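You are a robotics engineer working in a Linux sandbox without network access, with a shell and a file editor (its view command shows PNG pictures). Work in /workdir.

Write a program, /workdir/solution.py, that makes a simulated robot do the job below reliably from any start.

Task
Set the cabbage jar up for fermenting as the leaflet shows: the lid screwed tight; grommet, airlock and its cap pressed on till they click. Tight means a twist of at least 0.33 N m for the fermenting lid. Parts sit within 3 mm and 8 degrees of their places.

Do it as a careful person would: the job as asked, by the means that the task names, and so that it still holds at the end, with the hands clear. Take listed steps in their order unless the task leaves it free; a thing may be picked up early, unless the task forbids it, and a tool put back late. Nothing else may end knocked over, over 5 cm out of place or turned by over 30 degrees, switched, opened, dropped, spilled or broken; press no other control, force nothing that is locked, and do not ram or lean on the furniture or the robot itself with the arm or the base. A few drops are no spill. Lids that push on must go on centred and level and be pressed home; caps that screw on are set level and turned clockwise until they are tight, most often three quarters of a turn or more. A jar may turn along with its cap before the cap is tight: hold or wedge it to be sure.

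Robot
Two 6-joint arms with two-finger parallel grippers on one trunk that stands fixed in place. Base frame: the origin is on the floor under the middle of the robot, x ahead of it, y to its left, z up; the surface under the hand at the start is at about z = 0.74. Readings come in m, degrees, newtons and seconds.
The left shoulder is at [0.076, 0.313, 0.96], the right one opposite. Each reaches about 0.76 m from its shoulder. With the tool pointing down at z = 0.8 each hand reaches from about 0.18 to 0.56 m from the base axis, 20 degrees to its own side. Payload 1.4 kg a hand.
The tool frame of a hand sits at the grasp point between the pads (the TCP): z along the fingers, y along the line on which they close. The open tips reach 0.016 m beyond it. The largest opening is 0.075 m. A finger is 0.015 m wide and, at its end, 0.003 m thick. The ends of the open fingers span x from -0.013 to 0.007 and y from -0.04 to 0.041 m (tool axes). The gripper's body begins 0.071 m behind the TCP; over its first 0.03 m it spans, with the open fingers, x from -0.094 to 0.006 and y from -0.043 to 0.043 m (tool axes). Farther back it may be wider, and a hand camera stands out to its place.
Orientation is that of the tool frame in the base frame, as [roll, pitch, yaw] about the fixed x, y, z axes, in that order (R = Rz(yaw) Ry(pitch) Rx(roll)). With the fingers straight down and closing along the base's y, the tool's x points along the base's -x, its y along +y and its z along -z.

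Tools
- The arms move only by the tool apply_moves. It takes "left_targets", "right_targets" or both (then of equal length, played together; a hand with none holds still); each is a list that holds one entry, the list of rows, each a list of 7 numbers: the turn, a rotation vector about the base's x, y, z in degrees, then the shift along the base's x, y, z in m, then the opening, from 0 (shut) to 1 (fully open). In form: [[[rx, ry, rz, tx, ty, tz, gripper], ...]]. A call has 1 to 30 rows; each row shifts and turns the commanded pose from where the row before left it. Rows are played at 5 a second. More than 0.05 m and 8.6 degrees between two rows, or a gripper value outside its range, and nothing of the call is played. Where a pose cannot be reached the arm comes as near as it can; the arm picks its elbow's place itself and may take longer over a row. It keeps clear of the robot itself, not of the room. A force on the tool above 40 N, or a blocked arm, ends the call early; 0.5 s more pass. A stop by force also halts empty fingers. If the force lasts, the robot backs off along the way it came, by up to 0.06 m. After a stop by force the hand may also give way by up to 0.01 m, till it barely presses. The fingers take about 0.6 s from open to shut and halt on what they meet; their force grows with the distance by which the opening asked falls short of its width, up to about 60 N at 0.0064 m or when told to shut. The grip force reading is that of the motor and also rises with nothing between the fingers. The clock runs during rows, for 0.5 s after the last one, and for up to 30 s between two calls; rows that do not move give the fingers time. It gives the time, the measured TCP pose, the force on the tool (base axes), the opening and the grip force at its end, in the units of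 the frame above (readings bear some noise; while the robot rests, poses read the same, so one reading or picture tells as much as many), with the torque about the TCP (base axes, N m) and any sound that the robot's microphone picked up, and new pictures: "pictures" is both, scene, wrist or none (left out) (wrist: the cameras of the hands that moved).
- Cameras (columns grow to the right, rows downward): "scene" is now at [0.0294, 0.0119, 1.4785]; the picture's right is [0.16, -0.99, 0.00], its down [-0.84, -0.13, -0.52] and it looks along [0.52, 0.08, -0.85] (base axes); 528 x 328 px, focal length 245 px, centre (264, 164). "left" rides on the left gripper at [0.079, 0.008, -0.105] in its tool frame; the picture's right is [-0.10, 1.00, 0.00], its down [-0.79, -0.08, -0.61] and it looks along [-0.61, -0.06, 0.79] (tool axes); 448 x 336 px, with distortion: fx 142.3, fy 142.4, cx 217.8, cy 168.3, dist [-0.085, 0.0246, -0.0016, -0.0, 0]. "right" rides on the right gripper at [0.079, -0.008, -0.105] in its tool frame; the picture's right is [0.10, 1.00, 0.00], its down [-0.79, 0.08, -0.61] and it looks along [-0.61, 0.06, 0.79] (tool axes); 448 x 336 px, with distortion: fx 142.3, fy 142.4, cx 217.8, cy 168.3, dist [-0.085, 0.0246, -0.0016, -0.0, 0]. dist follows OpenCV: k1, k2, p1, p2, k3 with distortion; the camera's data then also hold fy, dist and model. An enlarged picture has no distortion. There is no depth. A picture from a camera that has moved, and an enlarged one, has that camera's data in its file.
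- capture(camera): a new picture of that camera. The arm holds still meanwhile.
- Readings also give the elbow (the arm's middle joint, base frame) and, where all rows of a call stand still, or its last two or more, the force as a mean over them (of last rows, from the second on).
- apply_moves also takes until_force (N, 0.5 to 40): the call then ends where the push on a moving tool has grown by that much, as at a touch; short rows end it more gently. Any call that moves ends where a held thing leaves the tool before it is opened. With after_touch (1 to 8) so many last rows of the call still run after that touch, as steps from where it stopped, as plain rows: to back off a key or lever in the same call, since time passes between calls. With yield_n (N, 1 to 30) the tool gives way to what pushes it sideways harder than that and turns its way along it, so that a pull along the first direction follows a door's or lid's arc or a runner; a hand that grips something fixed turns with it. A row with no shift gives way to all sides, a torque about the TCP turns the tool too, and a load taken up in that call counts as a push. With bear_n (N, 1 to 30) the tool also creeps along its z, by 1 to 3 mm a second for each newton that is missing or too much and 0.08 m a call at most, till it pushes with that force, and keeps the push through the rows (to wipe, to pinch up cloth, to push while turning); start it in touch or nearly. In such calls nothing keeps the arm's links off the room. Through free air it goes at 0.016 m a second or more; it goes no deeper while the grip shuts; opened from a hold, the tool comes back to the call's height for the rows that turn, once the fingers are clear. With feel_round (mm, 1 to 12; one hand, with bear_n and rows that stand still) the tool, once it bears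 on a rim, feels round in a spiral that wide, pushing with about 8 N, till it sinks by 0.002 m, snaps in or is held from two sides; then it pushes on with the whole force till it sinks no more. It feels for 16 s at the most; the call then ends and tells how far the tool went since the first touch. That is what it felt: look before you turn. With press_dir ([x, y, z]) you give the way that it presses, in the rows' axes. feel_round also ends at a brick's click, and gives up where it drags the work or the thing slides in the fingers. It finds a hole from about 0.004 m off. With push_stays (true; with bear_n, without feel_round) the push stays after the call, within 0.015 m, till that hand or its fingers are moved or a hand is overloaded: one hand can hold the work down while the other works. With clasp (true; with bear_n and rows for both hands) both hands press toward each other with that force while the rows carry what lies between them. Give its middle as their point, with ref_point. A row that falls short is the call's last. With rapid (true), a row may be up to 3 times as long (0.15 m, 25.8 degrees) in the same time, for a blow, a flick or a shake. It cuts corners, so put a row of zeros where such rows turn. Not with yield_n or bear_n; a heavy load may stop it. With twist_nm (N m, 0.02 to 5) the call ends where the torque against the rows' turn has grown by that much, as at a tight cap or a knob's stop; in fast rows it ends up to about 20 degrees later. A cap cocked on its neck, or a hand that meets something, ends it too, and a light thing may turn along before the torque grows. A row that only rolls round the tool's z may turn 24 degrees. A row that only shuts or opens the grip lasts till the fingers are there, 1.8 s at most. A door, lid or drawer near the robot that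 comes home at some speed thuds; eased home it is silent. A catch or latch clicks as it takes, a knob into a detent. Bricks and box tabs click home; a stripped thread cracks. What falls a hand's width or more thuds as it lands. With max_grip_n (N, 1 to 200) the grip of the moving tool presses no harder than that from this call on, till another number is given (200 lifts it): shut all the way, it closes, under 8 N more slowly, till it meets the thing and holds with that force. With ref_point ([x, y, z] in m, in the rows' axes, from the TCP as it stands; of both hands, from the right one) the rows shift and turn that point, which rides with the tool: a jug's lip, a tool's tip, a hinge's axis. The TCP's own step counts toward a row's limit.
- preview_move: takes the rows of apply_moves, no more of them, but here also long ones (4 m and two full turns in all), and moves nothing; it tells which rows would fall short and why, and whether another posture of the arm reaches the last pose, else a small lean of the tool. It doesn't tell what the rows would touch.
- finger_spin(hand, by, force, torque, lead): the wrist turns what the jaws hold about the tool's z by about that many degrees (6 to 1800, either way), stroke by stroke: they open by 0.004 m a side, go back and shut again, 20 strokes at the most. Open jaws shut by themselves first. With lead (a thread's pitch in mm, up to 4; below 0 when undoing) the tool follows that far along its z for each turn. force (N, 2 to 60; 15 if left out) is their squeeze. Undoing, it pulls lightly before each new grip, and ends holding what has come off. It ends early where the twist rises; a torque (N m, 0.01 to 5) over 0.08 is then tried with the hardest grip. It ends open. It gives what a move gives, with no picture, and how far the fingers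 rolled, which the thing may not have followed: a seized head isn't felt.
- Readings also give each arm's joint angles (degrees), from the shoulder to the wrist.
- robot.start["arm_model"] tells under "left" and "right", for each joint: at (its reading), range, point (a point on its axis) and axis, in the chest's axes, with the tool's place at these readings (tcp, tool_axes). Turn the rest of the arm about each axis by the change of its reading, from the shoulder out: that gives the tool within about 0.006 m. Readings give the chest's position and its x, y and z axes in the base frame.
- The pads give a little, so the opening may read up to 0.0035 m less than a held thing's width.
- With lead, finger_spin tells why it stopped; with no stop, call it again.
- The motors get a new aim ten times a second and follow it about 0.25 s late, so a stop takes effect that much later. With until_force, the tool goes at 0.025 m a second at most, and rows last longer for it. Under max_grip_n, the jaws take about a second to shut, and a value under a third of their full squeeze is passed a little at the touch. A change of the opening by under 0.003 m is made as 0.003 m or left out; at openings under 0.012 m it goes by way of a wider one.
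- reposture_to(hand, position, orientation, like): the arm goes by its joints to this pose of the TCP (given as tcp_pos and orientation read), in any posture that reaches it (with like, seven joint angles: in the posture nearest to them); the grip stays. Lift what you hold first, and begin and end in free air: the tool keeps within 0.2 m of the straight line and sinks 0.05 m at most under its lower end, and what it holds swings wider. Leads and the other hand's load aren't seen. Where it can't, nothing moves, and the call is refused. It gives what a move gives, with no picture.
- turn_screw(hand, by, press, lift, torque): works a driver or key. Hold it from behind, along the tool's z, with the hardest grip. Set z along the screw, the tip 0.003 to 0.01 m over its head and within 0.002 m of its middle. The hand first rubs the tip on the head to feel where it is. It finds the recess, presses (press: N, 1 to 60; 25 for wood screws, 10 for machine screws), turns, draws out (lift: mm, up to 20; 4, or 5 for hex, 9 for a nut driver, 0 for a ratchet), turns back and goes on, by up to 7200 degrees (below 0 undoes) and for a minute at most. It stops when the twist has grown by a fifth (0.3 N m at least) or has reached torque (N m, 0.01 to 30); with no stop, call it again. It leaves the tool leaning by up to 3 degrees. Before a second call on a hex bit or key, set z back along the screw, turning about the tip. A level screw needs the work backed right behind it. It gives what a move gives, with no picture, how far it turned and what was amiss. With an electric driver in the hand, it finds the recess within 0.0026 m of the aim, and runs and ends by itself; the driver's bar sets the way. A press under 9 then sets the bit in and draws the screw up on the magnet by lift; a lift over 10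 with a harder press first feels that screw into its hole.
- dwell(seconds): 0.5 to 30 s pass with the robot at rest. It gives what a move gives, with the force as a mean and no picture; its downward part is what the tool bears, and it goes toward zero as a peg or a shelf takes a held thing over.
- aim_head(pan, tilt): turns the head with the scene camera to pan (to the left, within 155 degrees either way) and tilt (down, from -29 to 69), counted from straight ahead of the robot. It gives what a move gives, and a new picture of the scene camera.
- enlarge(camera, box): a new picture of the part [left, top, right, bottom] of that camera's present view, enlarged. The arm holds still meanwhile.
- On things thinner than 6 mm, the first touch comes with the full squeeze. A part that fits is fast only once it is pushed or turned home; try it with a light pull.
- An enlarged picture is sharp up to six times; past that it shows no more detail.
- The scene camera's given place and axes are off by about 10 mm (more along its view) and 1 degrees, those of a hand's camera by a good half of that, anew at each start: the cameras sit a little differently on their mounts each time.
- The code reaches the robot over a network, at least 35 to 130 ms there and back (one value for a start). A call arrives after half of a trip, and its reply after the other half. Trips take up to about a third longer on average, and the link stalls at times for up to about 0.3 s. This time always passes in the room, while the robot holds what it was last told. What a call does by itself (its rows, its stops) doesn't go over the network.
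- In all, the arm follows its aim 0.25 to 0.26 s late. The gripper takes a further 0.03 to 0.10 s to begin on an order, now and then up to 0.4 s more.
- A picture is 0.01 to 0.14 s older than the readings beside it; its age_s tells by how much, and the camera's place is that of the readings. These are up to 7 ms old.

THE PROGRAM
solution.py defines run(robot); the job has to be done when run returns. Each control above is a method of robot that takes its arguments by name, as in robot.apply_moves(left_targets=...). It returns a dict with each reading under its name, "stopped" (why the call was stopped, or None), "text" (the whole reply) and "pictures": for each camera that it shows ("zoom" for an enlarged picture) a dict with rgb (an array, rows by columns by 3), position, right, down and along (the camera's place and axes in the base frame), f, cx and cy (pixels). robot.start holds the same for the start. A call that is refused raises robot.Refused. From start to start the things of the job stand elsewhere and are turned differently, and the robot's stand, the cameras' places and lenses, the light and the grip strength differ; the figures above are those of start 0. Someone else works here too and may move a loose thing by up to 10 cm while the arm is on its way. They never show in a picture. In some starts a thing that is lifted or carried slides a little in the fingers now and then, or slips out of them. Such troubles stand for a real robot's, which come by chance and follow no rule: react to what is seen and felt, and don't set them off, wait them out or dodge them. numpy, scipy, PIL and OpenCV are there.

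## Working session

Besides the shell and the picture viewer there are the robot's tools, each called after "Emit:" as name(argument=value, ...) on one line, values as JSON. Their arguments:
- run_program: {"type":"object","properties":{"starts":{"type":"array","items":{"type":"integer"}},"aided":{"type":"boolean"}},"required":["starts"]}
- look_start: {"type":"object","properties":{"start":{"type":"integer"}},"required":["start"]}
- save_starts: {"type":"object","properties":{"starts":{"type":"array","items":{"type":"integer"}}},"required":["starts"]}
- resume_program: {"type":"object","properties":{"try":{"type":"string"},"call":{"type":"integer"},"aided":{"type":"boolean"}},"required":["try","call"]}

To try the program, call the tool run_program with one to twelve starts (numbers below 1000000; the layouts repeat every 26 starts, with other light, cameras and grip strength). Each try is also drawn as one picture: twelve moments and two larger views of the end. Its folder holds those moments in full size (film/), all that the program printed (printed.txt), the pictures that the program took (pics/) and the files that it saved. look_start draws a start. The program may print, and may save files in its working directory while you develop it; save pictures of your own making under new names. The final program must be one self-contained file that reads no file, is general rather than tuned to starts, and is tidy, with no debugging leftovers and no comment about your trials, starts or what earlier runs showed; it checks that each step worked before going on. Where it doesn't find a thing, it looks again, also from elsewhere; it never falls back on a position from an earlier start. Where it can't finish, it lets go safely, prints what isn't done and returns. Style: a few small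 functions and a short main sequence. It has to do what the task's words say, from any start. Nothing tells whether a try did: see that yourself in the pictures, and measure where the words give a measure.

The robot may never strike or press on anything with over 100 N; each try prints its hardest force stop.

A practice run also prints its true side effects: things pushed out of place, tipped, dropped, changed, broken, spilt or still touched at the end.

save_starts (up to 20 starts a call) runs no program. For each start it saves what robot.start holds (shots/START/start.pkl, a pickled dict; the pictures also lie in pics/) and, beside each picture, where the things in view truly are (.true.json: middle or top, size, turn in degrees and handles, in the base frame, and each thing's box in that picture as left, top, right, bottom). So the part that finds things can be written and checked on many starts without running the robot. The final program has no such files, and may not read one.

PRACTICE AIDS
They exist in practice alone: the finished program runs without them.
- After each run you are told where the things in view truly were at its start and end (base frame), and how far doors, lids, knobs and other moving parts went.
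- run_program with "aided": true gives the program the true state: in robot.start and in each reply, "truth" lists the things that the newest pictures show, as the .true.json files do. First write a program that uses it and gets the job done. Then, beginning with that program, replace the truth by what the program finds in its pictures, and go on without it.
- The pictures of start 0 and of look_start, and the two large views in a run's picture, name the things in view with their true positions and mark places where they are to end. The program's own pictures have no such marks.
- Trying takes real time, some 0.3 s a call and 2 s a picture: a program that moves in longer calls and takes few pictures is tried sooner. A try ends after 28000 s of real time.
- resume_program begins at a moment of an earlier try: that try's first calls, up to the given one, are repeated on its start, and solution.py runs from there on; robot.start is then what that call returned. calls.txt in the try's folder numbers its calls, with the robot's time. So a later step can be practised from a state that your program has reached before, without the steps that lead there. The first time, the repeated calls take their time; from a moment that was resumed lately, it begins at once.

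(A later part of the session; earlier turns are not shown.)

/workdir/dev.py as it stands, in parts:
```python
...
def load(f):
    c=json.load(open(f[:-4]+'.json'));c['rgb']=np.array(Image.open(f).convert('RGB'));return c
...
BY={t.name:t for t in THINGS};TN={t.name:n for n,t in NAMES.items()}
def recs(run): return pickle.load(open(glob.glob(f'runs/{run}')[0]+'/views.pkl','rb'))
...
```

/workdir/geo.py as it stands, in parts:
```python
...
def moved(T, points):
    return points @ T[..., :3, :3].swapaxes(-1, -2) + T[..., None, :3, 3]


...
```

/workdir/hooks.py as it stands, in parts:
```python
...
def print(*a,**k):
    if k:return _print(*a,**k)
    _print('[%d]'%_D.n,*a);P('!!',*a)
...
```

```bash
cd /workdir && cat plan.py hooks.py lg.sh st.sh mk.sh show.py exp/res.py; ls runs/029_start4 | head -30
```

```text
from geo import *
from parts import *
from vis import *
from arm import *
from bench import *

# ---------------------------------------------------------------- planning

SPINS = pose(turn=np.outer(np.arange(24) * 15 * DEG, UP))
TILTS = np.array([0, 8, 16, 24, 32, 40, 50, 60, 75, 90, 105, -10, -20, -30, -45, -60, -75, -90, -105, -120]) * DEG
HOVER = 45 * MM
HOPELESS = 25
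SWERVES = np.array([(1, 0, 0, 0, 0, 0), (0, 1, 0, -1, 0, 0), (0, 0, 1, -1, 0, 0)])


def grips(thing):
    """Tool poses in a thing's frame, one for each of TILTS; a positive tilt lowers the camera."""
    height, _, beyond, _ = thing.grip
    return pose(np.array([0, thing.aside, height]) * MM) @ pose(turn=np.outer(-TILTS, (0, 1, 0))) @ DOWN @ pose(UP * (beyond * MM - TIP))


def open_gap(thing):
    return min(FULL_GAP, (thing.grip[1] + (8 if on_jar(thing) and thing is WEIGHT else 14)) * MM)


def rate(bench, arm, thing, where, holds, gap, rise):
    """Costs and tool poses, by spin and hold, for having a thing in hand at a pose and rise above it."""
    T = where @ SPINS[:, None] @ holds
    cost = np.full(T.shape[:2], 1e3)
    good = T[..., 2, 2] < 0.3
    q, margin = arm.joints(T[good])
    margin = np.minimum(margin, arm.joints(raised(T[good], rise), q)[1])
    good[good], q, margin = margin > 0, q[margin > 0], margin[margin > 0]
    if good.any():
        hand = hand_points(gap)
        cost[good] = bench.crowding(T[good], hand, 9 * MM, {thing: where}) + bench.crowding(raised(T[good], 20 * MM), hand, 6 * MM, {thing: where})
        wrist = norm(moved(T[good], np.array([[-0.044, 0, -0.24]]))[:, 0, :2] - arm.pivots[0, :2], axis=1)
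        cost[good] += np.exp(-margin / (6 * DEG)) + 0.2 * q[:, 5] ** 2 + (q[:, 4] - np.pi / 2) ** 2 + 0.15 * norm(q - arm.q, axis=1)
        cost[good] += np.maximum(0.16 - wrist, 0) / 0.015
    return cost, T


def best_pose(bench, thing, where, holds, gap, rise, penalty):
    """The arm and tool pose with the least cost, by rate and by penalty(arm, poses)."""
    options = []
    for arm in bench.arms:
        cost, T = rate(bench, arm, thing, where, holds, gap, rise)
        cost = cost + penalty(arm, T)
        options.append((cost.min(), arm, T[np.unravel_index(cost.argmin(), cost.shape)]))
    cost, arm, T = min(options, key=lambda option: option[0])
    if cost > HOPELESS:
        raise Setback("no hand can get there")
    return arm, T


def spare_poses(bench, arm, thing):
    """Poses in which to set a thing down on free table, so as to take it anew."""
    spots = np.array([(x, np.sign(arm.pivots[0, 1]) * y, TABLE + 0.02) for x in (0.3, 0.27, 0.33) for y in (0.18, 0.24, 0.3)])
    room = np.min(list(bench.distances(spots, {thing: None}))[1:], 0)
    spot = spots[np.minimum(room, 0.11).argmax()]
    turns = [pose()] * (thing is not BODY) + list(leaning(90 * DEG, np.arange(8) * 45 * DEG)) * (thing in (BODY, FLOAT))
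    return [thing.shape.resting(turn, spot, TABLE) for turn in turns]


def route(bench, thing):
    """The arm and grasp to take a thing with, and a spare pose if it cannot go home in that grasp."""
    holds, gap, best = grips(thing), open_gap(thing), (HOPELESS,)
    awkward = thing.fussy * (abs(TILTS) / DEG - thing.tilt) ** 2 / 20 ** 2 + 1.5 * (TILTS < -5 * DEG)
    for arm in bench.arms:
        pick, grasps = rate(bench, arm, thing, thing.pose, holds, gap, HOVER)
        if pick.min() > best[0]:
            continue
        final = rate(bench, arm, thing, seat_pose(thing, thing.release), holds, (thing.grip[1] + 6) * MM,
                     (thing.entry - thing.release + 25) * MM)[0].min(0) + awkward
        onward = [(final, None)]
        if (pick + final).min() > 5 and thing is not JAR:
            for spare in spare_poses(bench, arm, thing):
                there = rate(bench, arm, thing, spare, holds, gap, HOVER)[0].min(0)
                onward.append((there / 2 + (there + final).min() + 2, spare))
        for cost, spare in onward:
            at = np.unravel_index((pick + cost).argmin(), pick.shape)
            if (pick + cost)[at] < best[0]:
                best = (pick + cost)[at], arm, grasps[at], spare
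    if len(best) == 1:
        raise Setback(f"no way to take the {thing.name}")
    return best[1:]


def travel(bench, arm, T):
    """Moves an arm through free air to a pose, round whatever is in the way."""
    goal, margin = arm.joints(T)
    if margin < -3 * DEG:
        raise Setback("a pose is out of reach")
    points = hand_points(arm.gap)
    if arm.held:
        points = np.vstack([points, moved(arm.in_hand, arm.held.shape.points)])
    share = np.linspace(0, 1, 4 + int(norm(goal - arm.q) / (8 * DEG)))[1:, None]
    direct = arm.q + share * (goal - arm.q)
    waves = np.sin(np.pi * share) ** 0.7 * np.c_[share ** 0, np.cos(np.pi * share)]
    bends, best = np.zeros((1, 2, 6)), None
    for scatter in (12, 9, 6, 4, 2, 0):
        paths = direct + waves @ bends
        crowding = bench.crowding(arm.tool(paths), points, 35 * MM, {arm.held: None})
        low, high = arm.limits[:, 0] + np.array([3, 3, 22, 3, 3, 3]) * DEG, arm.limits[:, 1] - 3 * DEG
        cost = crowding.mean(1) + 0.5 * norm(bends, axis=(1, 2)) ** 2 + 100 * abs(paths - paths.clip(low, high))[:, :-1].sum((1, 2))
        best = cost.argmin()
        if crowding[best].max() < crowding[best, [0, -1]].max() + 0.05 or not scatter:
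            break
        bends = bends[best] + RANDOM.normal(size=(30, 2, 3)) @ SWERVES * scatter * DEG * (np.arange(30) > 0)[:, None, None]
    if crowding[best].max() > crowding[best, [0, -1]].max() + 10:
        raise Setback("no free way")
    arm.follow(paths[best])

import pickle as _pk, time as _tm, dataclasses
np.set_printoptions(precision=1,suppress=True,linewidth=220,floatmode='fixed')
NAMES=dict(zip(THINGS,['cabbage jar','press disc','stoneware weight','sealing ring','fermenting lid','rubber grommet','airlock body','airlock float','airlock cap']))
class _D: truth={};n=0;t=0;log=[];views=[];t0=_tm.time();f=open('log.txt','w');short=[]
def P(*a): print('[%d %.0fs]'%(_D.n,_D.t),*a,file=_D.f,flush=True)
_print=print
def print(*a,**k):
    if k:return _print(*a,**k)
    _print('[%d]'%_D.n,*a);P('!!',*a)
class Spy:
    def __init__(s,robot): s.r=robot;s.start=robot.start;s.Refused=robot.Refused;_D.truth.update({t['name']:t for t in robot.start.get('truth',[])})
    def __getattr__(s,name):
        def call(**k):
            _D.n+=1;r=getattr(s.r,name)(**k);_D.t=r.get('t',_D.t);_D.truth.update({t['name']:t for t in r.get('truth',[])})
            tail=r['text'].split('head pan')[-1].split('\n')[1:] if 'head pan' in r['text'] else []
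            extra=[l for l in r['text'].split('\n') if 'sound' in l or 'heard' in l or 'microphone' in l]
            if (tail or extra) and name not in('aim_head',):P('   >>',name,' | '.join(dict.fromkeys(tail+extra))[:300])
            return r
        return call
def terr(thing,T=None):
    t=_D.truth.get(NAMES[thing]);T=thing.pose if T is None else T
    if not t:return 'at %s tilt %.1f'%(moved(T,thing.shape.middle[None])[0]*1000,tilt_of(T)/DEG)
    return 'err %s tilt %.1f/%.0f'%((moved(T,thing.shape.middle[None])[0]-t['centre'])*1000,tilt_of(T)/DEG,t['tilt'])
def rel(thing):
    t=_D.truth.get(NAMES[thing]);j=_D.truth.get(NAMES[JAR])
    return '' if not t else 'TRUE rel %s foot %.0f tilt %.0f'%((np.array(t['centre'][:2])-j['centre'][:2])*1000,(t['centre'][2]-thing.shape.height/2-TABLE)*1000,t['tilt'])
_look=Bench.look
def look(s,eye,point,size):
    v=_look(s,eye,point,size);v.rec=dict(n=_D.n,side=eye.side,rgb=cv2.imencode('.png',v.rgb)[1],f=v.f,cx=v.centre[0]+.5,cy=v.centre[1]+.5,camera=v.camera.copy(),wood=eye.wood,truth=dict(_D.truth),fits=[],
        q=getattr(eye,'q',None),gap=getattr(eye,'gap',None),tool=eye.tool() if eye is not s.head else None,leaflet=s.leaflet,held=getattr(getattr(eye,'held',None),'name',None),things=[(t.pose,t.home) for t in THINGS]);_D.views.append(v.rec);return v
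Bench.look=look
_absorb=Bench.absorb
def absorb(s,eye,view,thing,found):
    before=thing.pose;cam=view.camera.copy();_absorb(s,eye,view,thing,found)
    d=twist(before,spun_like(thing.pose,before)) if before is not None else np.zeros(6)
    if eye is not s.head or norm(d[:3])>0.012 or before is None or found.quality<0.6:P('  see',eye.side,thing.name,'q %.2f'%found.quality,'step %.1f'%(norm(d[:3])*1000),terr(thing))
Bench.absorb=absorb
_fit=fit
def fit(view,thing,expected,doubt):
    f=_fit(view,thing,expected,doubt)
    if hasattr(view,'rec') and not getattr(_D,'searching',0) and f.quality>0:view.rec['fits'].append(dict(kind='fit',name=thing.name,camera=view.camera.copy(),expected=expected,doubt=doubt,pose=f.pose,q=f.quality,hidden=np.packbits(view.hidden>0)))
    return f
_search=search
def search(view,thing,allowed,level=None):
    _D.searching=1
    try:f=_search(view,thing,allowed,level)
    finally:_D.searching=0
    view.rec['fits']+=[dict(kind='search',name=thing.name,camera=view.camera.copy(),pose=g.pose,q=g.quality,hidden=np.packbits(view.hidden>0)) for g in f];return f
_route=route
def route(bench,thing):
    t=_tm.time();r=_route(bench,thing);h=inv(thing.pose)@r[1]
    P('route',thing.name,r[0].side,'tilt %.0f'%np.degrees(np.arctan2(-h[2,0],-h[2,2])),'q',r[0].joints(r[1])[0]/DEG,'spare',None if r[2] is None else r[2][:3,2],'%.1fs'%(_tm.time()-t));return r
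_sight=sight
def sight(bench,arm,marks=()):
    h0=arm.in_hand;r=_sight(bench,arm,marks);th=arm.held;d=twist(h0,spun_like(arm.in_hand,h0));T=arm.tool()@arm.in_hand
    P('sight',th.name,'q',*['%.2f'%f['q'] for f in _D.views[-1]['fits']],'moved',d[:3]*1000,'%.1f deg'%(norm(d[3:])/DEG),'tilt %.1f'%(tilt_of(T)/DEG),*(['off',(inv(th.base.pose)@T)[:3,3]*1000,rel(th)] if marks else []));return r
def save(bench,tag):
    st=dict(doubt=bench.doubt,boards=bench.boards,leaflet=bench.leaflet,things=[{k:v for k,v in vars(t).items() if k in('pose','home')} for t in THINGS],
        eyes=[{k:({a:(b if a!='rgb' else b.shape) for a,b in v.items()} if k=='lens' else v.name if isinstance(v,Thing) else v) for k,v in vars(e).items() if k not in('robot','reply')} for e in bench.eyes],n=_D.n)
    _pk.dump(st,open('state_%s.pkl'%tag,'wb'));P('SAVED',tag)
def restore(robot,st):
    b=Bench.__new__(Bench);b.robot=robot;b.arms=[Arm.__new__(Arm),Arm.__new__(Arm)];b.head=Head();b.eyes=[*b.arms,b.head]
    for e,d in zip(b.eyes,st['eyes']):
        e.clicked=e.pushing=False;e.play=np.outer((-1,1),Arm.PLAY);e.reply=robot.start;vars(e).update(d);e.robot=robot;e.lens['rgb']=np.zeros(e.lens['rgb'],np.uint8)
        if d.get('held'):e.held=[t for t in THINGS if t.name==d['held']][0]
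    sizes=[len(e.DOUBT) for e in b.eyes]+[6]*len(THINGS);ends=np.cumsum(sizes);b.slot={o:slice(e-n,e) for o,n,e in zip(b.eyes+THINGS,sizes,ends)}
    b.doubt,b.boards,b.leaflet=st['doubt'],st['boards'],st['leaflet']
    for t,d in zip(THINGS,st['things']):vars(t).update(d)
    _D.n=st['n'];return b
def guarded(f):
    def run(robot):
        try:f(Spy(robot))
        except Exception:
            import traceback;print(traceback.format_exc()[-900:])
        finally:_pk.dump(_D.views,open('views.pkl','wb'));print('real %.0f s, %d views'%(_tm.time()-_D.t0,len(_D.views)))
    return run
_follow=Arm.follow
_lagf=open('lags.txt','w')
def follow(s,path,push=0,**o):
    q0=s.q.copy();_follow(s,path,push,**o)
    f=UP*(s.held.weight if s.held else 0);lag=s.command-s.q-f@s.chain(s.q)[1][:3]/s.STIFFNESS
    if not push:_print(_D.n,s.side[0],len(path),*['%.2f'%x for x in np.r_[q0,path[-1]-q0,s.q-q0,lag]/DEG],file=_lagf,flush=True)
    else:P('  push %.0f'%push,'f',s.reply[s.side+'_contact_force'],'t',s.reply[s.side+'_wrist_torque'],'z %.1f'%((s.tool()[2,3]-TABLE)*1000),'q5 %.0f'%(s.q[5]/DEG),'gap %.1f'%(s.gap*1000))
Arm.follow=follow
_settle=Arm.settle
def settle(s,T,tolerance=0.6*MM,point=np.zeros(3)):
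    n=_D.n;_settle(s,T,tolerance,point);m=lever(T[:3,:3]@point)@twist(s.tool(),T)
    if _D.n-n>=6:P('  settle unconverged',m[:3]*1000,m[3:]/DEG)
Arm.settle=settle
_off=off_seat
def off_seat(thing,T):
    r=_off(thing,T)
    if on_jar(thing) and _D.n!=getattr(_D,'ln',0):_D.ln=_D.n;P('seated',thing.name,'%.1f'%r,(inv(seat_pose(thing,0))@T)[:3,3]*1000,'tilt %.1f'%(tilt_of(T)/DEG),rel(thing))
    return r
_assemble=assemble
def assemble(bench,thing):
    save(bench,thing.name.split()[-1]);return _assemble(bench,thing)
_grasp=grasp
def grasp(bench,arm,thing,T):
    try:_grasp(bench,arm,thing,T)
    finally:P('grasp',arm.side,thing.name,'gap %.1f'%(arm.gap*1000))
_let=let_go
def let_go(bench,arm):
    th=arm.held
    if th is not JAR and arm.held_pose()[2,3]>0.82:
        if DEEP and th in LOOSE_FITS:arm.robot.capture(camera=arm.side)
        P('let go',th.name,(inv(th.base.pose)@arm.held_pose())[:3,3]*1000,rel(th) if DEEP else '')
    _let(bench,arm)
DEEP=True;CALL=0
_drag=Arm.drag
def drag(s,shift):
    n=_D.n;T=s.tool();_drag(s,shift);P('drag',shift*1000,'got',twist(T,s.tool())[:3]*1000,_D.n-n,s.reply[s.side+'_contact_force'])
Arm.drag=drag
_fasten=fasten
def fasten(bench,thing):
    if thing in(LID,GROMMET,BODY,CAP):save(bench,'f'+thing.name.split()[-1])
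    _fasten(bench,thing)
_run=run
run=guarded(_run)
def resumed(robot):
    b=restore(robot,STATE)
    if CALL:
        _D.n=CALL
        for a in b.arms:a.read(robot.start);a.opening=a.gap;a.reset()
    for thing in THINGS:
        if not thing.home and not assemble(b,thing):print('FAILED',thing.name);break
    for arm in b.arms:free_hand(b,arm);park(b,arm)
#!/bin/bash
# lg.sh RUN FROM TO [exclude regex]
awk -F'[][ ]' -v a=$2 -v b=$3 '$2>=a && $2<=b' runs/$1/log.txt | grep -v -E "SAVED${4:+|$4}" | sed -E 's/ [0-9]+s\]/]/; s/  +/ /g; s/airlock |press |sealing //g' | cut -c1-${W:-150}
#!/bin/bash
python - "$1" "$2" <<'P'
import sys,base64,glob,pickle
d=open(glob.glob(f'runs/{sys.argv[1]}')[0]+f'/state_{sys.argv[2]}.pkl','rb').read()
open('state.py','w').write('import base64\nSTATE=_pk.loads(base64.b64decode(%r))\n'%base64.b64encode(d));print('call',pickle.loads(d)['n'])
P
#!/bin/bash
cat geo.py parts.py vis.py arm.py bench.py plan.py job.py "$@" | grep -v -E '^from (geo|parts|vis|arm|bench|plan|job) import' | cat -s > /workdir/solution.py
import sys
from dev import *
ims=[]
for a in sys.argv[3:]:
    run,ns=a.split(':');R=recs(run)
    for n in ns.split(','):
        lo,hi=(n.split('-')*2)[:2] if '-' in n else (n,n)
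        ims+=[shot(r,float(sys.argv[2])) for r in R if int(lo)<=r['n']<=int(hi)]
grid(ims,int(sys.argv[1]));print(len(ims))
run=guarded(resumed)
calls.txt
film
film.png
lags.txt
log.txt
pics
printed.txt
solution.py
state_disc.pkl
state_flid.pkl
state_jar.pkl
state_lid.pkl
state_ring.pkl
state_weight.pkl
views.pkl
```

```bash
cd /workdir && ./lg.sh 029_start4 225 420 'see ' | head -70
```

```text
[230] grasp left lid gap 40.0
[232] sight lid q 0.75 0.75 moved [-1.6 -0.1 -0.7] 0.7 deg tilt 1.4
[234] sight lid q 0.59 0.60 0.82 0.70 moved [-1.2 0.1 3.8] 2.0 deg tilt 1.9 off [ 1.6 -2.7 168.7] TRUE rel [ 1.0 -2.0] foot 168 tilt 3
[237] sight lid q 0.62 0.62 0.86 moved [ 0.1 0.0 -0.1] 0.1 deg tilt 0.5 off [ -1.3 1.2 155.8] TRUE rel [-3.0 2.0] foot 155 tilt 1
[244] sight lid q 0.63 0.63 0.85 moved [-0.0 0.0 -0.0] 0.0 deg tilt 0.4 off [ 0.3 -0.2 148.4] TRUE rel [0.0 1.0] foot 148 tilt 1
[246] push 0 f [1.8, -1.2, 5.4] t [0.09, 0.12, -0.02] z 178.9 q5 -4 gap 39.8
[246] let go lid [ -0.6 -0.3 136.7] TRUE rel [-1.0 1.0] foot 136 tilt 3
[254] seated lid 1.2 [ -1.1 -0.4 135.2] tilt 1.1 TRUE rel [0.0 0.0] foot 135 tilt 0
[265] grasp right lid gap 40.9
[267] push 12 f [-0.2, 0.8, 7.7] t [0.11, 0.05, 0.0] z 173.5 q5 95 gap 40.7
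[268] push 12 f [-1.4, 1.4, 9.2] t [-0.01, 0.03, 0.11] z 173.8 q5 116 gap 40.7
[271] push 12 f [3.1, 2.2, 5.8] t [-0.19, 0.22, -0.09] z 165.9 q5 -116 gap 41.4
[271] let go lid [ 85.8 -14.5 126.1] TRUE rel [52.0 27.0] foot 130 tilt 24
[278] grasp left lid gap 55.0
[278] !! lid: the lid is not where it was
[294] route lid left tilt 24 q [34.4 59.3 59.9 39.3 84.8 3.0] spare None 0.6s
[300] grasp left lid gap 55.0
[300] !! lid: the lid is not where it was
[314] route lid right tilt 8 q [ 34.8 66.6 44.4 60.5 81.7 -40.3] spare None 0.6s
[316] grasp right lid gap 55.0
[316] !! lid: the lid is not where it was
[328] route lid right tilt 32 q [27.7 62.7 53.3 49.1 78.5 19.8] spare None 0.7s
[331] grasp right lid gap 55.0
[331] !! lid: the lid is not where it was
[345] route lid right tilt 8 q [ 37.2 59.4 56.4 49.5 93.4 -24.3] spare None 0.6s
[347] grasp right lid gap 55.0
[347] !! lid: the lid is not where it was
[360] route lid right tilt 8 q [ 31.2 60.7 55.6 49.5 78.2 -19.4] spare None 0.7s
[362] grasp right lid gap 55.0
[362] !! lid: a pose is out of reach
[376] route lid right tilt 8 q [ 37.3 61.1 53.3 52.1 93.7 -24.0] spare None 0.8s
[378] grasp right lid gap 55.0
[378] !! lid: the lid is not where it was
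[391] route lid right tilt 8 q [ 33.6 61.8 52.1 52.5 84.1 -20.9] spare None 0.6s
[393] grasp right lid gap 55.0
[393] !! lid: a pose is out of reach
[406] route lid right tilt 16 q [ 32.9 59.0 56.9 48.3 83.5 -18.6] spare None 0.6s
[417] settle unconverged [0.8 2.3 0.8] [0.2 0.1 0.6]
[418] grasp right lid gap 0.0
[418] !! lid: the fingers missed the lid
```

View /workdir/runs/029_start4/film.png

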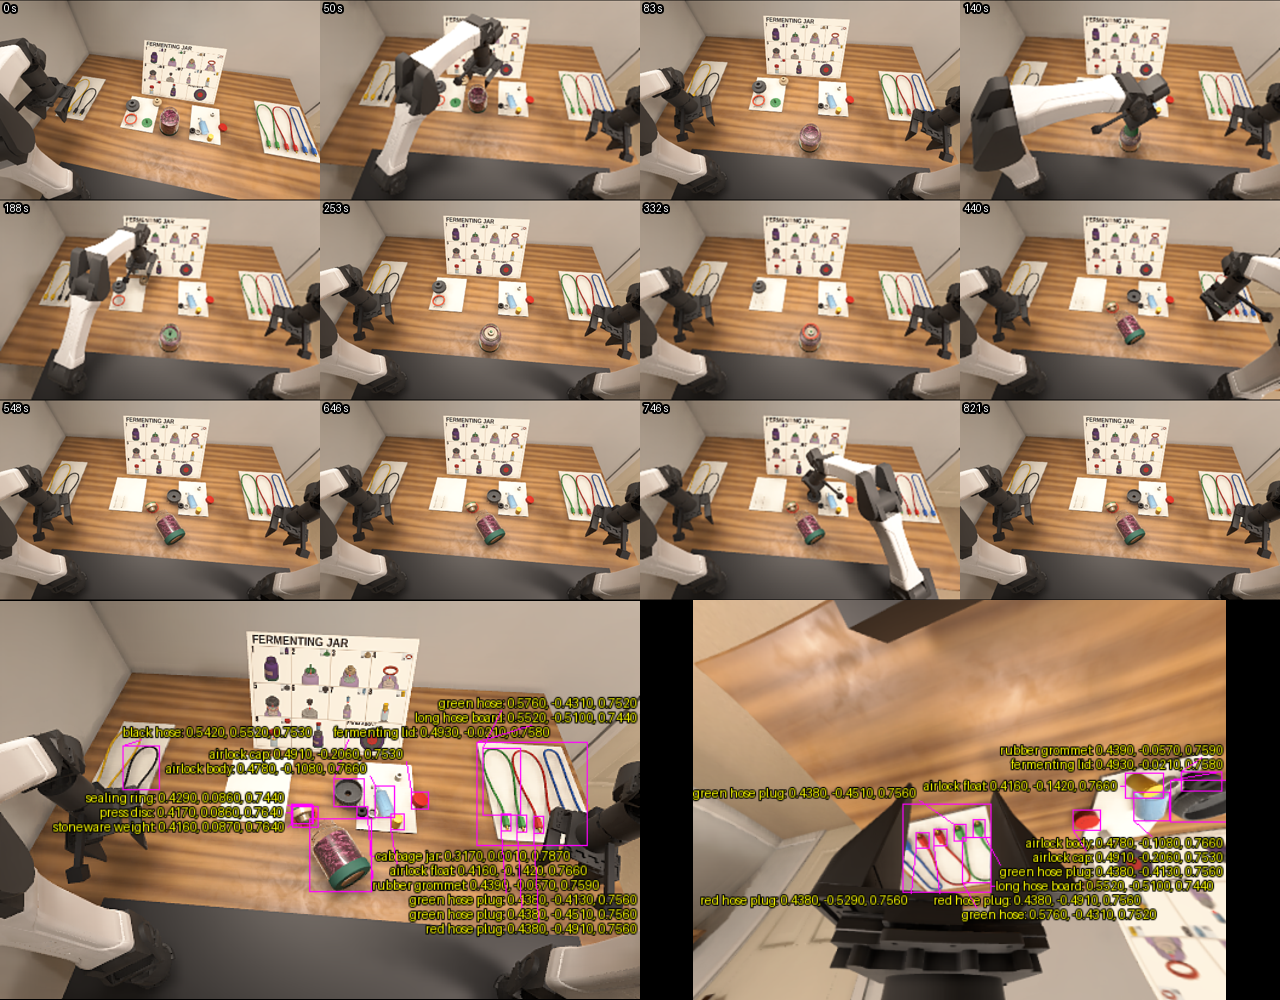

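```bash
cd /workdir && sed -n 264,273p runs/029_start4/calls.txt | cut -c1-420; grep -E '^(26[0-9]|27[0-3]) ' runs/029_start4/lags.txt | cut -c1-170; python - <<'E'
import pickle,numpy as np
st=pickle.load(open('runs/029_start4/state_flid.pkl','rb'))
for e in st['eyes'][:2]:print(np.degrees(e['limits']).round().tolist(), np.degrees(e['error'][:12]).round(1))
E
```

```text
264 409.7 s apply_moves
265 412.1 s apply_moves
266 413.9 s apply_moves
267 415.4 s apply_moves
268 417.0 s apply_moves
269 420.4 s apply_moves
270 427.1 s apply_moves
271 428.7 s apply_moves
272 429.6 s reposture_to
273 431.6 s apply_moves
260 r 1 49.29 16.98 98.85 62.22 90.01 96.40 0.00 0.00 0.00 0.00 0.00 -1.08 0.00 0.17 -0.05 -0.22 0.09 -0.90 -0.06 1.06 0.93 -1.24 0.88 -1.30
261 r 1 49.29 17.15 98.80 62.00 90.10 95.50 0.00 0.00 0.00 0.29 -0.19 0.00 0.03 -0.04 0.20 0.27 -0.33 -0.29 -0.09 1.10 0.72 1.20 -0.89 -0.97
262 r 1 49.32 17.11 99.00 62.27 89.77 95.21 0.00 0.00 -0.17 0.00 0.21 0.33 -0.09 0.03 -0.06 0.18 0.30 0.36 0.00 1.07 -1.24 1.01 0.92 0.86
263 r 1 49.22 17.14 98.93 62.45 90.07 95.57 0.00 0.00 0.00 -0.30 -0.28 0.00 0.06 0.10 -0.20 -0.42 -0.27 0.44 -0.07 0.97 -1.02 -1.35 -0.97 0.42
264 r 1 49.29 17.24 98.73 62.04 89.80 96.00 0.00 -0.08 0.00 0.37 0.11 -0.38 0.01 -0.06 -0.12 0.48 0.27 -0.49 -0.09 -1.81 -0.90 1.12 0.78 -1.16
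[[-148.0, 173.0], [-88.0, 118.0], [2.0, 175.0], [-88.0, 88.0], [2.0, 178.0], [-118.0, 118.0]] [-0.1  0.2  0.5 -0.5  0.3  1.3  0.   1.3 -1.3 -0.7  0.   0. ]
[[-148.0, 173.0], [-88.0, 118.0], [2.0, 175.0], [-88.0, 88.0], [2.0, 178.0], [-118.0, 118.0]] [-0.5  0.6  0.1  1.1  1.5 -0.4  0.  -0.3 -0.  -0.   0.   0. ]
```

```bash
cd /workdir && ./lg.sh 029_start1 325 440 'see |push 28' | head -50; ls runs | tail -12
```

```text
[329] grasp right lid gap 40.2
[331] push 12 f [-0.5, 0.9, 7.1] t [-0.32, 0.24, 0.0] z 171.7 q5 97 gap 40.0
[332] push 12 f [0.9, 1.1, 8.7] t [-0.09, -0.11, 0.07] z 171.2 q5 116 gap 40.0
[334] >> apply_moves stops so far: 1, the hardest at 40 N | stopped in row 24 (right hand): the force on the tool passed its limit at 40 N (the readin
[335] >> reposture_to stops so far: 1, the hardest at 40 N
[335] !! lid: stopped in row 24 (right hand): the force on the tool passed its limit at 40 N (the readings are from after the stop); the commanded pos
[336] >> apply_moves stops so far: 1, the hardest at 40 N
[336] seated lid inf [ 55.5 -60.8 140.5] tilt 6.2 TRUE rel [ 29.0 -25.0] foot 142 tilt 12
[337] >> apply_moves stops so far: 1, the hardest at 40 N
[338] >> apply_moves stops so far: 1, the hardest at 40 N
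[339] >> apply_moves stops so far: 1, the hardest at 40 N
[340] >> apply_moves stops so far: 1, the hardest at 40 N
[340] push 2 f [0.0, 1.4, 7.6] t [-0.08, 0.2, 0.01] z 38.2 q5 -12 gap 39.7
[341] >> reposture_to stops so far: 1, the hardest at 40 N
[342] >> apply_moves stops so far: 1, the hardest at 40 N
[343] >> apply_moves stops so far: 1, the hardest at 40 N
[344] >> apply_moves stops so far: 1, the hardest at 40 N
[352] >> apply_moves stops so far: 1, the hardest at 40 N
[353] route lid right tilt 8 q [ 25.4 21.9 127.9 24.8 90.6 -0.0] spare None 0.7s
[354] >> apply_moves stops so far: 1, the hardest at 40 N
[356] >> apply_moves stops so far: 1, the hardest at 40 N
[358] >> apply_moves stops so far: 1, the hardest at 40 N
[359] >> apply_moves stops so far: 1, the hardest at 40 N
[359] grasp right lid gap 40.8
[360] >> apply_moves stops so far: 1, the hardest at 40 N
[361] sight lid q 0.70 0.70 moved [-1.9 -0.0 0.2] 0.8 deg tilt 0.6
[362] >> apply_moves stops so far: 1, the hardest at 40 N
[363] sight lid q 0.69 0.69 0.64 0.88 moved [-1.1 0.2 -0.1] 2.2 deg tilt 2.6 off [ 8.5 13.2 175.3] TRUE rel [ 9.0 13.0] foot 173 tilt 3
[364] >> apply_moves stops so far: 1, the hardest at 40 N
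[365] >> apply_moves stops so far: 1, the hardest at 40 N
[366] >> apply_moves stops so far: 1, the hardest at 40 N
[367] sight lid q 0.72 0.72 0.87 moved [ 0.3 -0.1 -0.3] 0.2 deg tilt 0.1 off [ 0.1 -0.3 157.0] TRUE rel [1.0 0.0] foot 154 tilt 0
[368] >> apply_moves stops so far: 1, the hardest at 40 N
[369] >> apply_moves stops so far: 1, the hardest at 40 N
[370] >> apply_moves stops so far: 1, the hardest at 40 N
[371] >> apply_moves stops so far: 1, the hardest at 40 N
[372] >> apply_moves stops so far: 1, the hardest at 40 N
[373] >> apply_moves stops so far: 1, the hardest at 40 N
[374] >> apply_moves stops so far: 1, the hardest at 40 N
[374] settle unconverged [0.4 0.8 0.7] [ 0.2 -0.0 0.0]
[375] sight lid q 0.72 0.72 0.86 moved [ 0.1 0.1 -0.1] 0.2 deg tilt 0.2 off [ -0.5 -0.8 147.9] TRUE rel [1.0 0.0] foot 146 tilt 0
[376] >> apply_moves stops so far: 1, the hardest at 40 N
[377] >> apply_moves stops so far: 1, the hardest at 40 N
[378] >> apply_moves stops so far: 1, the hardest at 40 N
[379] >> apply_moves stops so far: 1, the hardest at 40 N
[380] >> apply_moves stops so far: 1, the hardest at 40 N
[381] >> apply_moves stops so far: 1, the hardest at 40 N
[381] settle unconverged [-0.4 -0.2 0.1] [-0.0 0.1 -0.0]
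[382] >> apply_moves stops so far: 1, the hardest at 40 N
[383] >> apply_moves stops so far: 1, the hardest at 40 N
021_start0
022_start0
023_start0
024_start0
025_start0
026_start0
027_start0
028_start0
029_start1
029_start2
029_start3
029_start4
```

```bash
cd /workdir && sed -i 's/^awk \(.*\) | grep -v -E "SAVED/awk \1 | grep -v -E "stops so far: [0-9]+, the hardest at [0-9]+ N$|SAVED/' lg.sh && ./lg.sh 029_start1 385 520 'see |push 28' | head -60; grep -n "q\[5\]" runs/02[4-8]_start0/solution.py | grep -v "P('" | cut -c1-190 | head -12
```

```text
[390] seated lid 0.6 [ -0.6 -0.1 135.7] tilt 0.2 TRUE rel [0.0 0.0] foot 135 tilt 0
[399] grasp left lid gap 40.8
[401] push 12 f [-0.2, 0.7, 6.4] t [-0.4, -0.19, 0.01] z 173.5 q5 84 gap 40.8
[402] push 12 f [0.0, 0.8, 8.2] t [-0.26, 0.09, 0.08] z 172.4 q5 29 gap 40.8
[403] push 12 f [3.3, -4.1, 9.0] t [0.19, 0.42, 0.04] z 172.7 q5 -23 gap 40.8
[404] push 12 f [0.5, -1.9, 8.2] t [-0.25, -0.09, 0.06] z 171.4 q5 -76 gap 40.8
[404] let go lid [ -1.6 -4.7 133.2] TRUE rel [0.0 0.0] foot 131 tilt 0
[418] grasp left lid gap 40.8
[420] push 12 f [0.0, -0.1, 6.4] t [-0.03, 0.15, -0.04] z 170.4 q5 81 gap 40.8
[421] push 12 f [1.4, 1.2, 9.2] t [-0.29, 0.14, 0.11] z 169.5 q5 27 gap 40.8
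[422] push 12 f [2.8, -3.2, 9.2] t [0.02, 0.4, 0.07] z 169.9 q5 -24 gap 40.8
[423] push 12 f [0.7, -1.2, 7.8] t [-0.35, -0.17, 0.07] z 168.8 q5 -78 gap 40.8
[423] let go lid [ -2.0 -1.8 128.5] TRUE rel [0.0 0.0] foot 128 tilt 0
[435] grasp left lid gap 40.8
[437] push 12 f [0.7, 0.2, 9.7] t [-0.16, -0.02, 0.0] z 168.6 q5 83 gap 40.8
[438] >> apply_moves stops so far: 1, the hardest at 40 N | stopped in row 5 (left hand): the torque grew by the amount asked; the commanded pose is n
[439] let go lid [ 4.0 3.3 128.5] TRUE rel [1.0 0.0] foot 128 tilt 0
[451] grasp left lid gap 41.0
[457] let go lid [ -2.1 -1.8 124.9] TRUE rel [0.0 0.0] foot 128 tilt 0
[472] route grommet right tilt 24 q [15.9 60.4 60.5 37.8 87.7 -6.2] spare None 0.7s
[480] grasp right grommet gap 24.0
[482] sight grommet q 0.76 0.77 moved [-2.7 0.1 4.7] 1.6 deg tilt 0.3
[484] sight grommet q 0.79 0.80 0.74 moved [ 1.2 -0.1 2.4] 1.4 deg tilt 0.2 off [-3.4 3.3 65.1] TRUE rel [-4.0 2.0] foot 194 tilt 0
[488] sight grommet q 0.87 0.86 0.72 moved [ 1.1 0.0 -1.7] 0.2 deg tilt 0.5 off [-1.4 -0.9 48.3] TRUE rel [-1.0 0.0] foot 177 tilt 1
[495] settle unconverged [ 0.7 0.1 -0.2] [-0.2 -0.0 -0.1]
[496] sight grommet q 0.83 0.83 0.72 moved [ 0.5 0.1 -0.7] 0.3 deg tilt 0.3 off [-1.4 -0.7 39.8] TRUE rel [-1.0 0.0] foot 168 tilt 1
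[502] settle unconverged [-0.1 -0.0 0.4] [-0.1 -0.0 -0.1]
[504] push 0 f [-0.2, 0.2, 1.0] t [-0.06, -0.02, -0.02] z 184.1 q5 0 gap 26.5
[504] let go grommet [-0.4 -0.5 27.4] TRUE rel [1.0 0.0] foot 156 tilt 1
[511] seated grommet 0.4 [-0.3 -0.3 28.1] tilt 0.4 TRUE rel [1.0 0.0] foot 155 tilt 0
runs/024_start0/solution.py:1022:        while arm.q[5] > -75 * DEG and not tight:
runs/024_start0/solution.py:1023:            if turn_lid(arm, min(arm.q[5] + 90 * DEG, 60 * DEG), 14, twist_nm=0.2) is None:
runs/024_start0/solution.py:1129:    q=arm.q[5];r=_turn(arm,angle,press,**o);y=arm.reply
runs/025_start0/solution.py:1029:        while arm.q[5] > -75 * DEG and not tight:
runs/025_start0/solution.py:1030:            if turn_lid(arm, min(arm.q[5] + 90 * DEG, 60 * DEG), 14, twist_nm=0.2) is None:
runs/025_start0/solution.py:1136:    q=arm.q[5];r=_turn(arm,angle,press,**o);y=arm.reply
runs/026_start0/solution.py:1112:    while arm.q[5] > -75 * DEG:
runs/026_start0/solution.py:1114:            turn_lid(arm, arm.tool(), np.linspace(0, min(60 * DEG, arm.q[5] + 95 * DEG), 13)[1:], 12, twist_nm=0.25)
runs/027_start0/solution.py:1161:    while arm.q[5] > -75 * DEG:
runs/027_start0/solution.py:1163:            turn_lid(arm, arm.tool(), np.linspace(0, min(60 * DEG, arm.q[5] + 95 * DEG), 13)[1:], 12, twist_nm=0.3)
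runs/028_start0/solution.py:1169:    while arm.q[5] > -75 * DEG:
runs/028_start0/solution.py:1171:            turn_lid(arm, arm.tool(), np.linspace(0, min(60 * DEG, arm.q[5] + 95 * DEG), 13)[1:], 12, twist_nm=0.3)
```

```bash
cd /workdir && ./lg.sh 029_start3 30 135 | head -50
```

```text
[30] grasp left jar gap 65.1
[34] push 11 f [-3.2, -0.4, 12.4] t [0.44, -0.35, 0.08] z 142.8 q5 -2 gap 64.9
[47] see scene jar q 0.89 step 56.6 err [-38.8 9.6 0.0] tilt 0.0/0
[49] see left jar q 0.75 step 52.2 err [12.9 3.7 0.0] tilt 0.0/0
[59] see scene jar q 0.88 step 51.4 err [-38.1 9.7 0.0] tilt 0.0/0
[61] see left disc q 0.80 step 47.3 err [ 9.3 19.5 -3.1] tilt 0.9/0
[61] route disc left tilt 16 q [ 20.7 29.9 111.5 21.9 84.7 -8.8] spare None 0.6s
[63] see left disc q 0.80 step 4.5 err [ 7.3 23.2 -1.8] tilt 1.4/0
[65] see left disc q 0.85 step 9.5 err [ 0.4 18.0 -1.6] tilt 1.1/0
[72] settle unconverged [-1.4 0.7 -1.2] [0.1 0.1 0.3]
[73] grasp left disc gap 8.7
[75] sight disc q 0.94 0.94 moved [-0.7 0.0 1.1] 0.1 deg tilt 1.3
[77] sight disc q 0.89 0.89 0.29 moved [ 0.4 -0.0 -0.9] 0.2 deg tilt 1.2 off [ -4.2 0.3 169.3] TRUE rel [-59.0 2.0] foot 167 tilt 1
[77] !! disc: the jar is not where it was
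[81] push 2 f [0.3, 0.7, 6.5] t [0.02, 0.06, -0.02] z 49.6 q5 5 gap 8.7
[95] see left disc q 0.82 step 29.0 err [20.0 25.1 -2.3] tilt 1.6/0
[95] route disc left tilt 16 q [ 21.1 30.5 111.2 21.4 88.1 2.5] spare None 0.7s
[97] see left disc q 0.79 step 3.0 err [18.0 27.0 -0.8] tilt 1.9/0
[99] see left disc q 0.82 step 1.3 err [16.9 26.9 -0.5] tilt 1.7/0
[104] grasp left disc gap 8.7
[106] sight disc q 0.86 0.86 moved [-1.1 -0.2 -0.6] 0.5 deg tilt 2.6
[108] sight disc q 0.92 0.92 0.28 moved [ 0.4 0.1 -0.9] 0.2 deg tilt 0.9 off [ -0.6 0.6 176.8] TRUE rel [-44.0 22.0] foot 171 tilt 2
[108] !! disc: the jar is not where it was
[112] push 2 f [-1.1, 0.5, 11.7] t [-0.01, 0.09, 0.01] z 49.9 q5 2 gap 8.7
[124] see scene disc q 0.89 step 13.3 err [ 2.8 22.6 -2.4] tilt 1.1/0
[126] see left disc q 0.82 step 2.6 err [ 5.8 24.3 -2.0] tilt 1.6/0
[126] route disc left tilt 16 q [ 20.9 31.5 108.6 24.5 91.1 12.7] spare None 0.6s
[128] see left disc q 0.77 step 0.4 err [ 5.5 24.4 -1.6] tilt 1.3/0
[130] see left disc q 0.85 step 0.4 err [ 5.3 24.4 -1.3] tilt 1.4/0
[133] grasp left disc gap 9.0
[135] sight disc q 0.91 0.91 moved [-0.9 -0.1 0.2] 0.8 deg tilt 1.7
```

```bash
cd /workdir && ./lg.sh 029_start3 0 29 | head -30; cat dev.py | head -45; python show.py 4 0.7 029_start3:42-59
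```

```text
[20] see scene jar q 0.85 step 0.0 err [-10.4 20.4 0.0] tilt 0.0/0
[20] see scene disc q 0.92 step 0.0 err [-8.5 23.0 0.8] tilt 2.7/0
[20] see scene weight q 0.88 step 0.0 err [-12.5 19.3 1.9] tilt 2.3/0
[20] see scene ring q 0.94 step 0.0 err [-10.3 21.2 -0.7] tilt 0.8/0
[20] see scene lid q 0.85 step 0.0 err [-8.1 23.2 -0.7] tilt 6.3/8
[20] see scene grommet q 0.82 step 0.0 err [-26.9 27.5 13.1] tilt 76.1/65
[20] see scene body q 0.74 step 0.0 err [-18.5 20.1 5.3] tilt 86.4/90
[20] see scene float q 0.87 step 0.0 err [ -2.8 16.8 -18.4] tilt 1.0/0
[20] see scene cap q 0.88 step 0.0 err [-10.6 19.4 -0.4] tilt 15.5/16
[22] see left jar q 0.74 step 31.4 err [24.2 21.9 0.0] tilt 0.0/0
[22] route jar left tilt 16 q [31.9 51.7 50.8 61.8 86.2 1.9] spare None 0.6s
[24] see left jar q 0.80 step 16.7 err [15.5 18.3 -0.0] tilt 0.0/0
[26] see left jar q 0.79 step 3.0 err [12.8 19.8 -0.0] tilt 0.0/0
from vis import *
import dataclasses,json,pickle,glob
from PIL import Image
np.set_printoptions(precision=2,suppress=True,linewidth=200)
NAMES=dict(zip(['cabbage jar','press disc','stoneware weight','sealing ring','fermenting lid','rubber grommet','airlock body','airlock float','airlock cap'],THINGS))
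def load(f):
    c=json.load(open(f[:-4]+'.json'));c['rgb']=np.array(Image.open(f).convert('RGB'));return c
def draw(view,items,k=2):
    im=cv2.resize(view.rgb,None,fx=k,fy=k,interpolation=cv2.INTER_CUBIC)
    for shape,T in items:
        try:e=Edges(view,dataclasses.replace(WEIGHT,shape=shape),T,2)
        except OutOfSight:continue
        for u,w in zip(e.pixels,e.weight): cv2.circle(im,tuple(np.round(((u+.5)*k-.5)*16).astype(int)),6*k,(0,255,255) if w==1 else (255,0,255),-1,cv2.LINE_AA,4)
    return im
def crop(v,sh,T,size=200,k=3,text=''):
    im=draw(v,[(sh,T)],k);mid=moved(T,sh.middle[None])[0];u=np.clip((v.pixels(mid)*k).astype(int),0,v.size*k)
    h=min(599,int(np.hypot(sh.radius,sh.height/2)*v.scale(mid)*1.2*k))
    im=cv2.resize(np.pad(im,((600,600),(600,600),(0,0)))[u[1]+600-h:u[1]+600+h,u[0]+600-h:u[0]+600+h],(size,size),interpolation=cv2.INTER_AREA)
    cv2.putText(im,text,(2,12),0,0.4,(255,255,0),1,cv2.LINE_AA);return im
def grid(ims,n,out='pics/a.png'):
    ims=list(ims)+[ims[0]*0]*(-len(ims)%n)
    Image.fromarray(np.vstack([np.hstack(ims[i:i+n]) for i in range(0,len(ims),n)])).save(out)
BY={t.name:t for t in THINGS};TN={t.name:n for n,t in NAMES.items()}
def recs(run): return pickle.load(open(glob.glob(f'runs/{run}')[0]+'/views.pkl','rb'))
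def view_of(r,f=None):
    v=View(dict(r,rgb=cv2.imdecode(r['rgb'],1)),f['camera'] if f else r['camera'],r['wood'])
    if f:v.hidden=np.unpackbits(f['hidden'])[:v.hidden.size].reshape(v.hidden.shape).astype(np.float32)
    return v
def shot(r,k=1.5,like=None):
    v=view_of(r);im=cv2.resize(v.rgb if like is None else (v.likeness(like.colour)[...,None]*[255,255,255]).astype(np.uint8),None,fx=k,fy=k,interpolation=cv2.INTER_CUBIC);txt='%d %s '%(r['n'],r['side'])
    for f in r['fits']:
        if f['pose'] is None:continue
        v=view_of(r,f);txt+='%s %.2f '%(f['name'][-4:],f['q'])
        try:e=Edges(v,BY[f['name']],f['pose'],2)
        except OutOfSight:continue
        for u,w in zip(e.pixels,e.weight): cv2.circle(im,tuple(np.round(((u+.5)*k-.5)*16).astype(int)),11,(0,255,255) if w==1 else (255,0,255),-1,cv2.LINE_AA,4)
    im=cv2.resize(im,(int(448*k),int(336*k)),interpolation=cv2.INTER_AREA)
    for c,t in(((0,0,0),3),((255,255,0),1)):cv2.putText(im,txt,(2,14),0,0.45,c,t,cv2.LINE_AA)
    return im
13
```

View /workdir/pics/a.png

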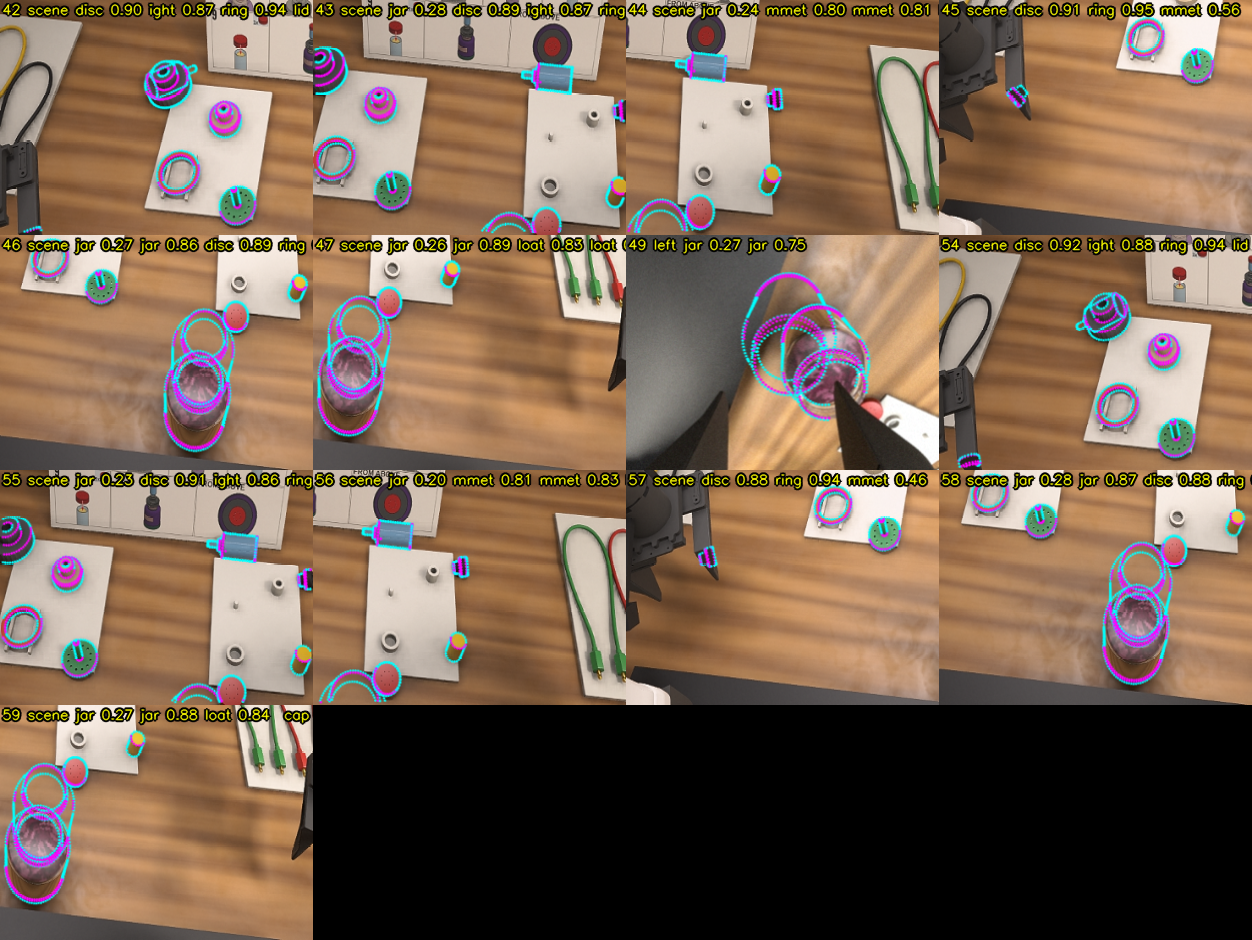

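```bash
cd /workdir && cat > t17.py <<'E'
import sys
from dev import *
from bench import *
np.set_printoptions(precision=1,suppress=True,floatmode='fixed')
for run in sys.argv[1:]:
    print(run)
    for tag in ('disc','lid','cap'):
        try:st=pickle.load(open(f'runs/{run}/state_{tag}.pkl','rb'))
        except Exception:continue
        e=st['eyes'];d=np.sqrt(np.diag(st['doubt']))
        print(tag,'head',e[2]['error'][:3]*1000,np.degrees(e[2]['error'][3:]),'+-',d[36:39]*1000,np.degrees(d[39:42]),'L',np.degrees(e[0]['error'][:6]),np.degrees(e[0]['error'][7:10]))
    R=recs(run)
    for r in R:
        if r['side']=='scene' and r['n']<=20:
            best={}
            for f in r['fits']:
                t=r['truth'].get(TN[f['name']])
                if not t or f['q']<0.6:continue
                th=BY[f['name']];m=moved(f['pose'],th.shape.middle[None])[0];c=np.array(t['centre']);cam=f['camera']
                raw=r['camera']@inv(cam)@np.r_[m,1];m=raw[:3]
                if norm(m-c)>0.06:continue
                print('  ',r['n'],f['name'][-6:],'q %.2f'%f['q'],'err',(m-c)*1000,'range ratio %.3f'%(norm(m-r['camera'][:3,3])/norm(c-r['camera'][:3,3])))
E
python t17.py 029_start3; python t17.py 029_start1 029_start2 029_start4 | grep -v '^   '
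```

```text
029_start3
disc head [-25.3  -8.5  -2.4] [-0.1  0.6 -0.5] +- [8.0 9.4 4.4] [0.6 0.6 1.0] L [-2.1  1.2  0.1 -0.3  2.8 -2.7] [0.7 0.6 0.0]
   15 jar q 0.85 err [-3.6 22.1  1.8] range ratio 0.997
   15 s disc q 0.91 err [-5.0 23.6  4.9] range ratio 0.998
   15 weight q 0.87 err [-10.0  20.9  11.8] range ratio 0.989
   15 g ring q 0.94 err [-5.5 23.9  5.5] range ratio 1.000
   15 lid q 0.85 err [-4.1 24.4  6.0] range ratio 1.001
   16 jar q 0.85 err [-7.0 21.0  5.7] range ratio 0.991
   16 s disc q 0.92 err [-5.6 23.2  5.8] range ratio 0.996
   16 weight q 0.88 err [-10.6  20.6  12.6] range ratio 0.988
   16 g ring q 0.94 err [-4.0 24.6  3.0] range ratio 1.004
   16 lid q 0.87 err [-4.9 24.0  7.2] range ratio 1.000
   16 rommet q 0.82 err [-18.8  26.9  12.7] range ratio 0.971
   16 k body q 0.73 err [-14.2  21.7   8.3] range ratio 0.982
   16  float q 0.87 err [-4.8 20.9 -5.5] range ratio 0.997
   16 ck cap q 0.88 err [-6.1 22.1  0.4] range ratio 0.994
   17 jar q 0.87 err [-3.2 21.1  0.7] range ratio 0.998
   17 rommet q 0.81 err [-16.4  25.6   9.7] range ratio 0.976
   17 k body q 0.74 err [-13.8  21.7   7.9] range ratio 0.982
   17  float q 0.87 err [-4.9 20.9 -5.5] range ratio 0.997
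   17 ck cap q 0.85 err [-5.8 22.3  0.2] range ratio 0.994
   18 s disc q 0.89 err [-5.3 23.3  5.6] range ratio 0.997
   18 g ring q 0.91 err [-6.0 23.6  5.8] range ratio 0.999
   19 s disc q 0.90 err [-4.8 23.5  3.7] range ratio 0.999
   19 g ring q 0.92 err [-6.8 23.9  1.4] range ratio 1.003
   19  float q 0.87 err [-5.3 21.2 -4.5] range ratio 0.996
   19 ck cap q 0.82 err [-6.8 22.1  1.8] range ratio 0.992
   20  float q 0.84 err [-5.1 21.1 -4.7] range ratio 0.996
   20 ck cap q 0.83 err [-6.7 22.1  1.4] range ratio 0.992
029_start1
disc head [-6.4  3.7  8.8] [-0.2  0.0  0.1] +- [7.2 7.7 4.7] [0.5 0.6 1.0] L [-0.2  0.3  0.1  2.0 -0.0 -0.9] [-0.3 -0.0 -0.0]
lid head [-5.3 11.2 10.4] [-0.5  0.2 -0.1] +- [4.4 4.5 2.8] [0.3 0.4 0.3] L [-0.4  1.4 -0.3  2.1 -0.4 -2.3] [ 1.5 -1.8 -1.8]
cap head [-1.6 11.0  8.5] [-0.2  0.0  0.3] +- [3.0 3.2 1.9] [0.2 0.2 0.1] L [-1.0  1.3 -0.5  1.9  0.5 -1.6] [ 2.4 -2.7 -1.3]
029_start2
disc head [-5.4 -1.7 -3.1] [0.2 0.8 0.2] +- [7.1 7.8 4.7] [0.6 0.6 0.8] L [ 0.1  0.5  0.9  2.7 -0.6  0.8] [ 0.9 -0.1 -0.1]
lid head [-3.2 -5.5 -0.8] [0.3 1.2 0.7] +- [4.7 4.9 2.9] [0.4 0.4 0.4] L [-0.4  0.3  0.8  2.4 -1.4  2.8] [ 0.9 -1.0  0.3]
029_start4
disc head [-8.3  4.4 -3.1] [-0.2 -0.0  0.2] +- [7.3 7.9 4.8] [0.6 0.6 1.0] L [-0.3 -0.0  0.1 -0.4 -0.6 -1.6] [ 0.1 -0.3  0.0]
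lid head [-1.9  9.8 -1.5] [-0.4  0.5 -0.1] +- [4.5 4.8 2.9] [0.3 0.4 0.4] L [-0.1  0.3  0.6 -0.8  0.3  1.1] [ 1.0 -0.8 -0.7]
```

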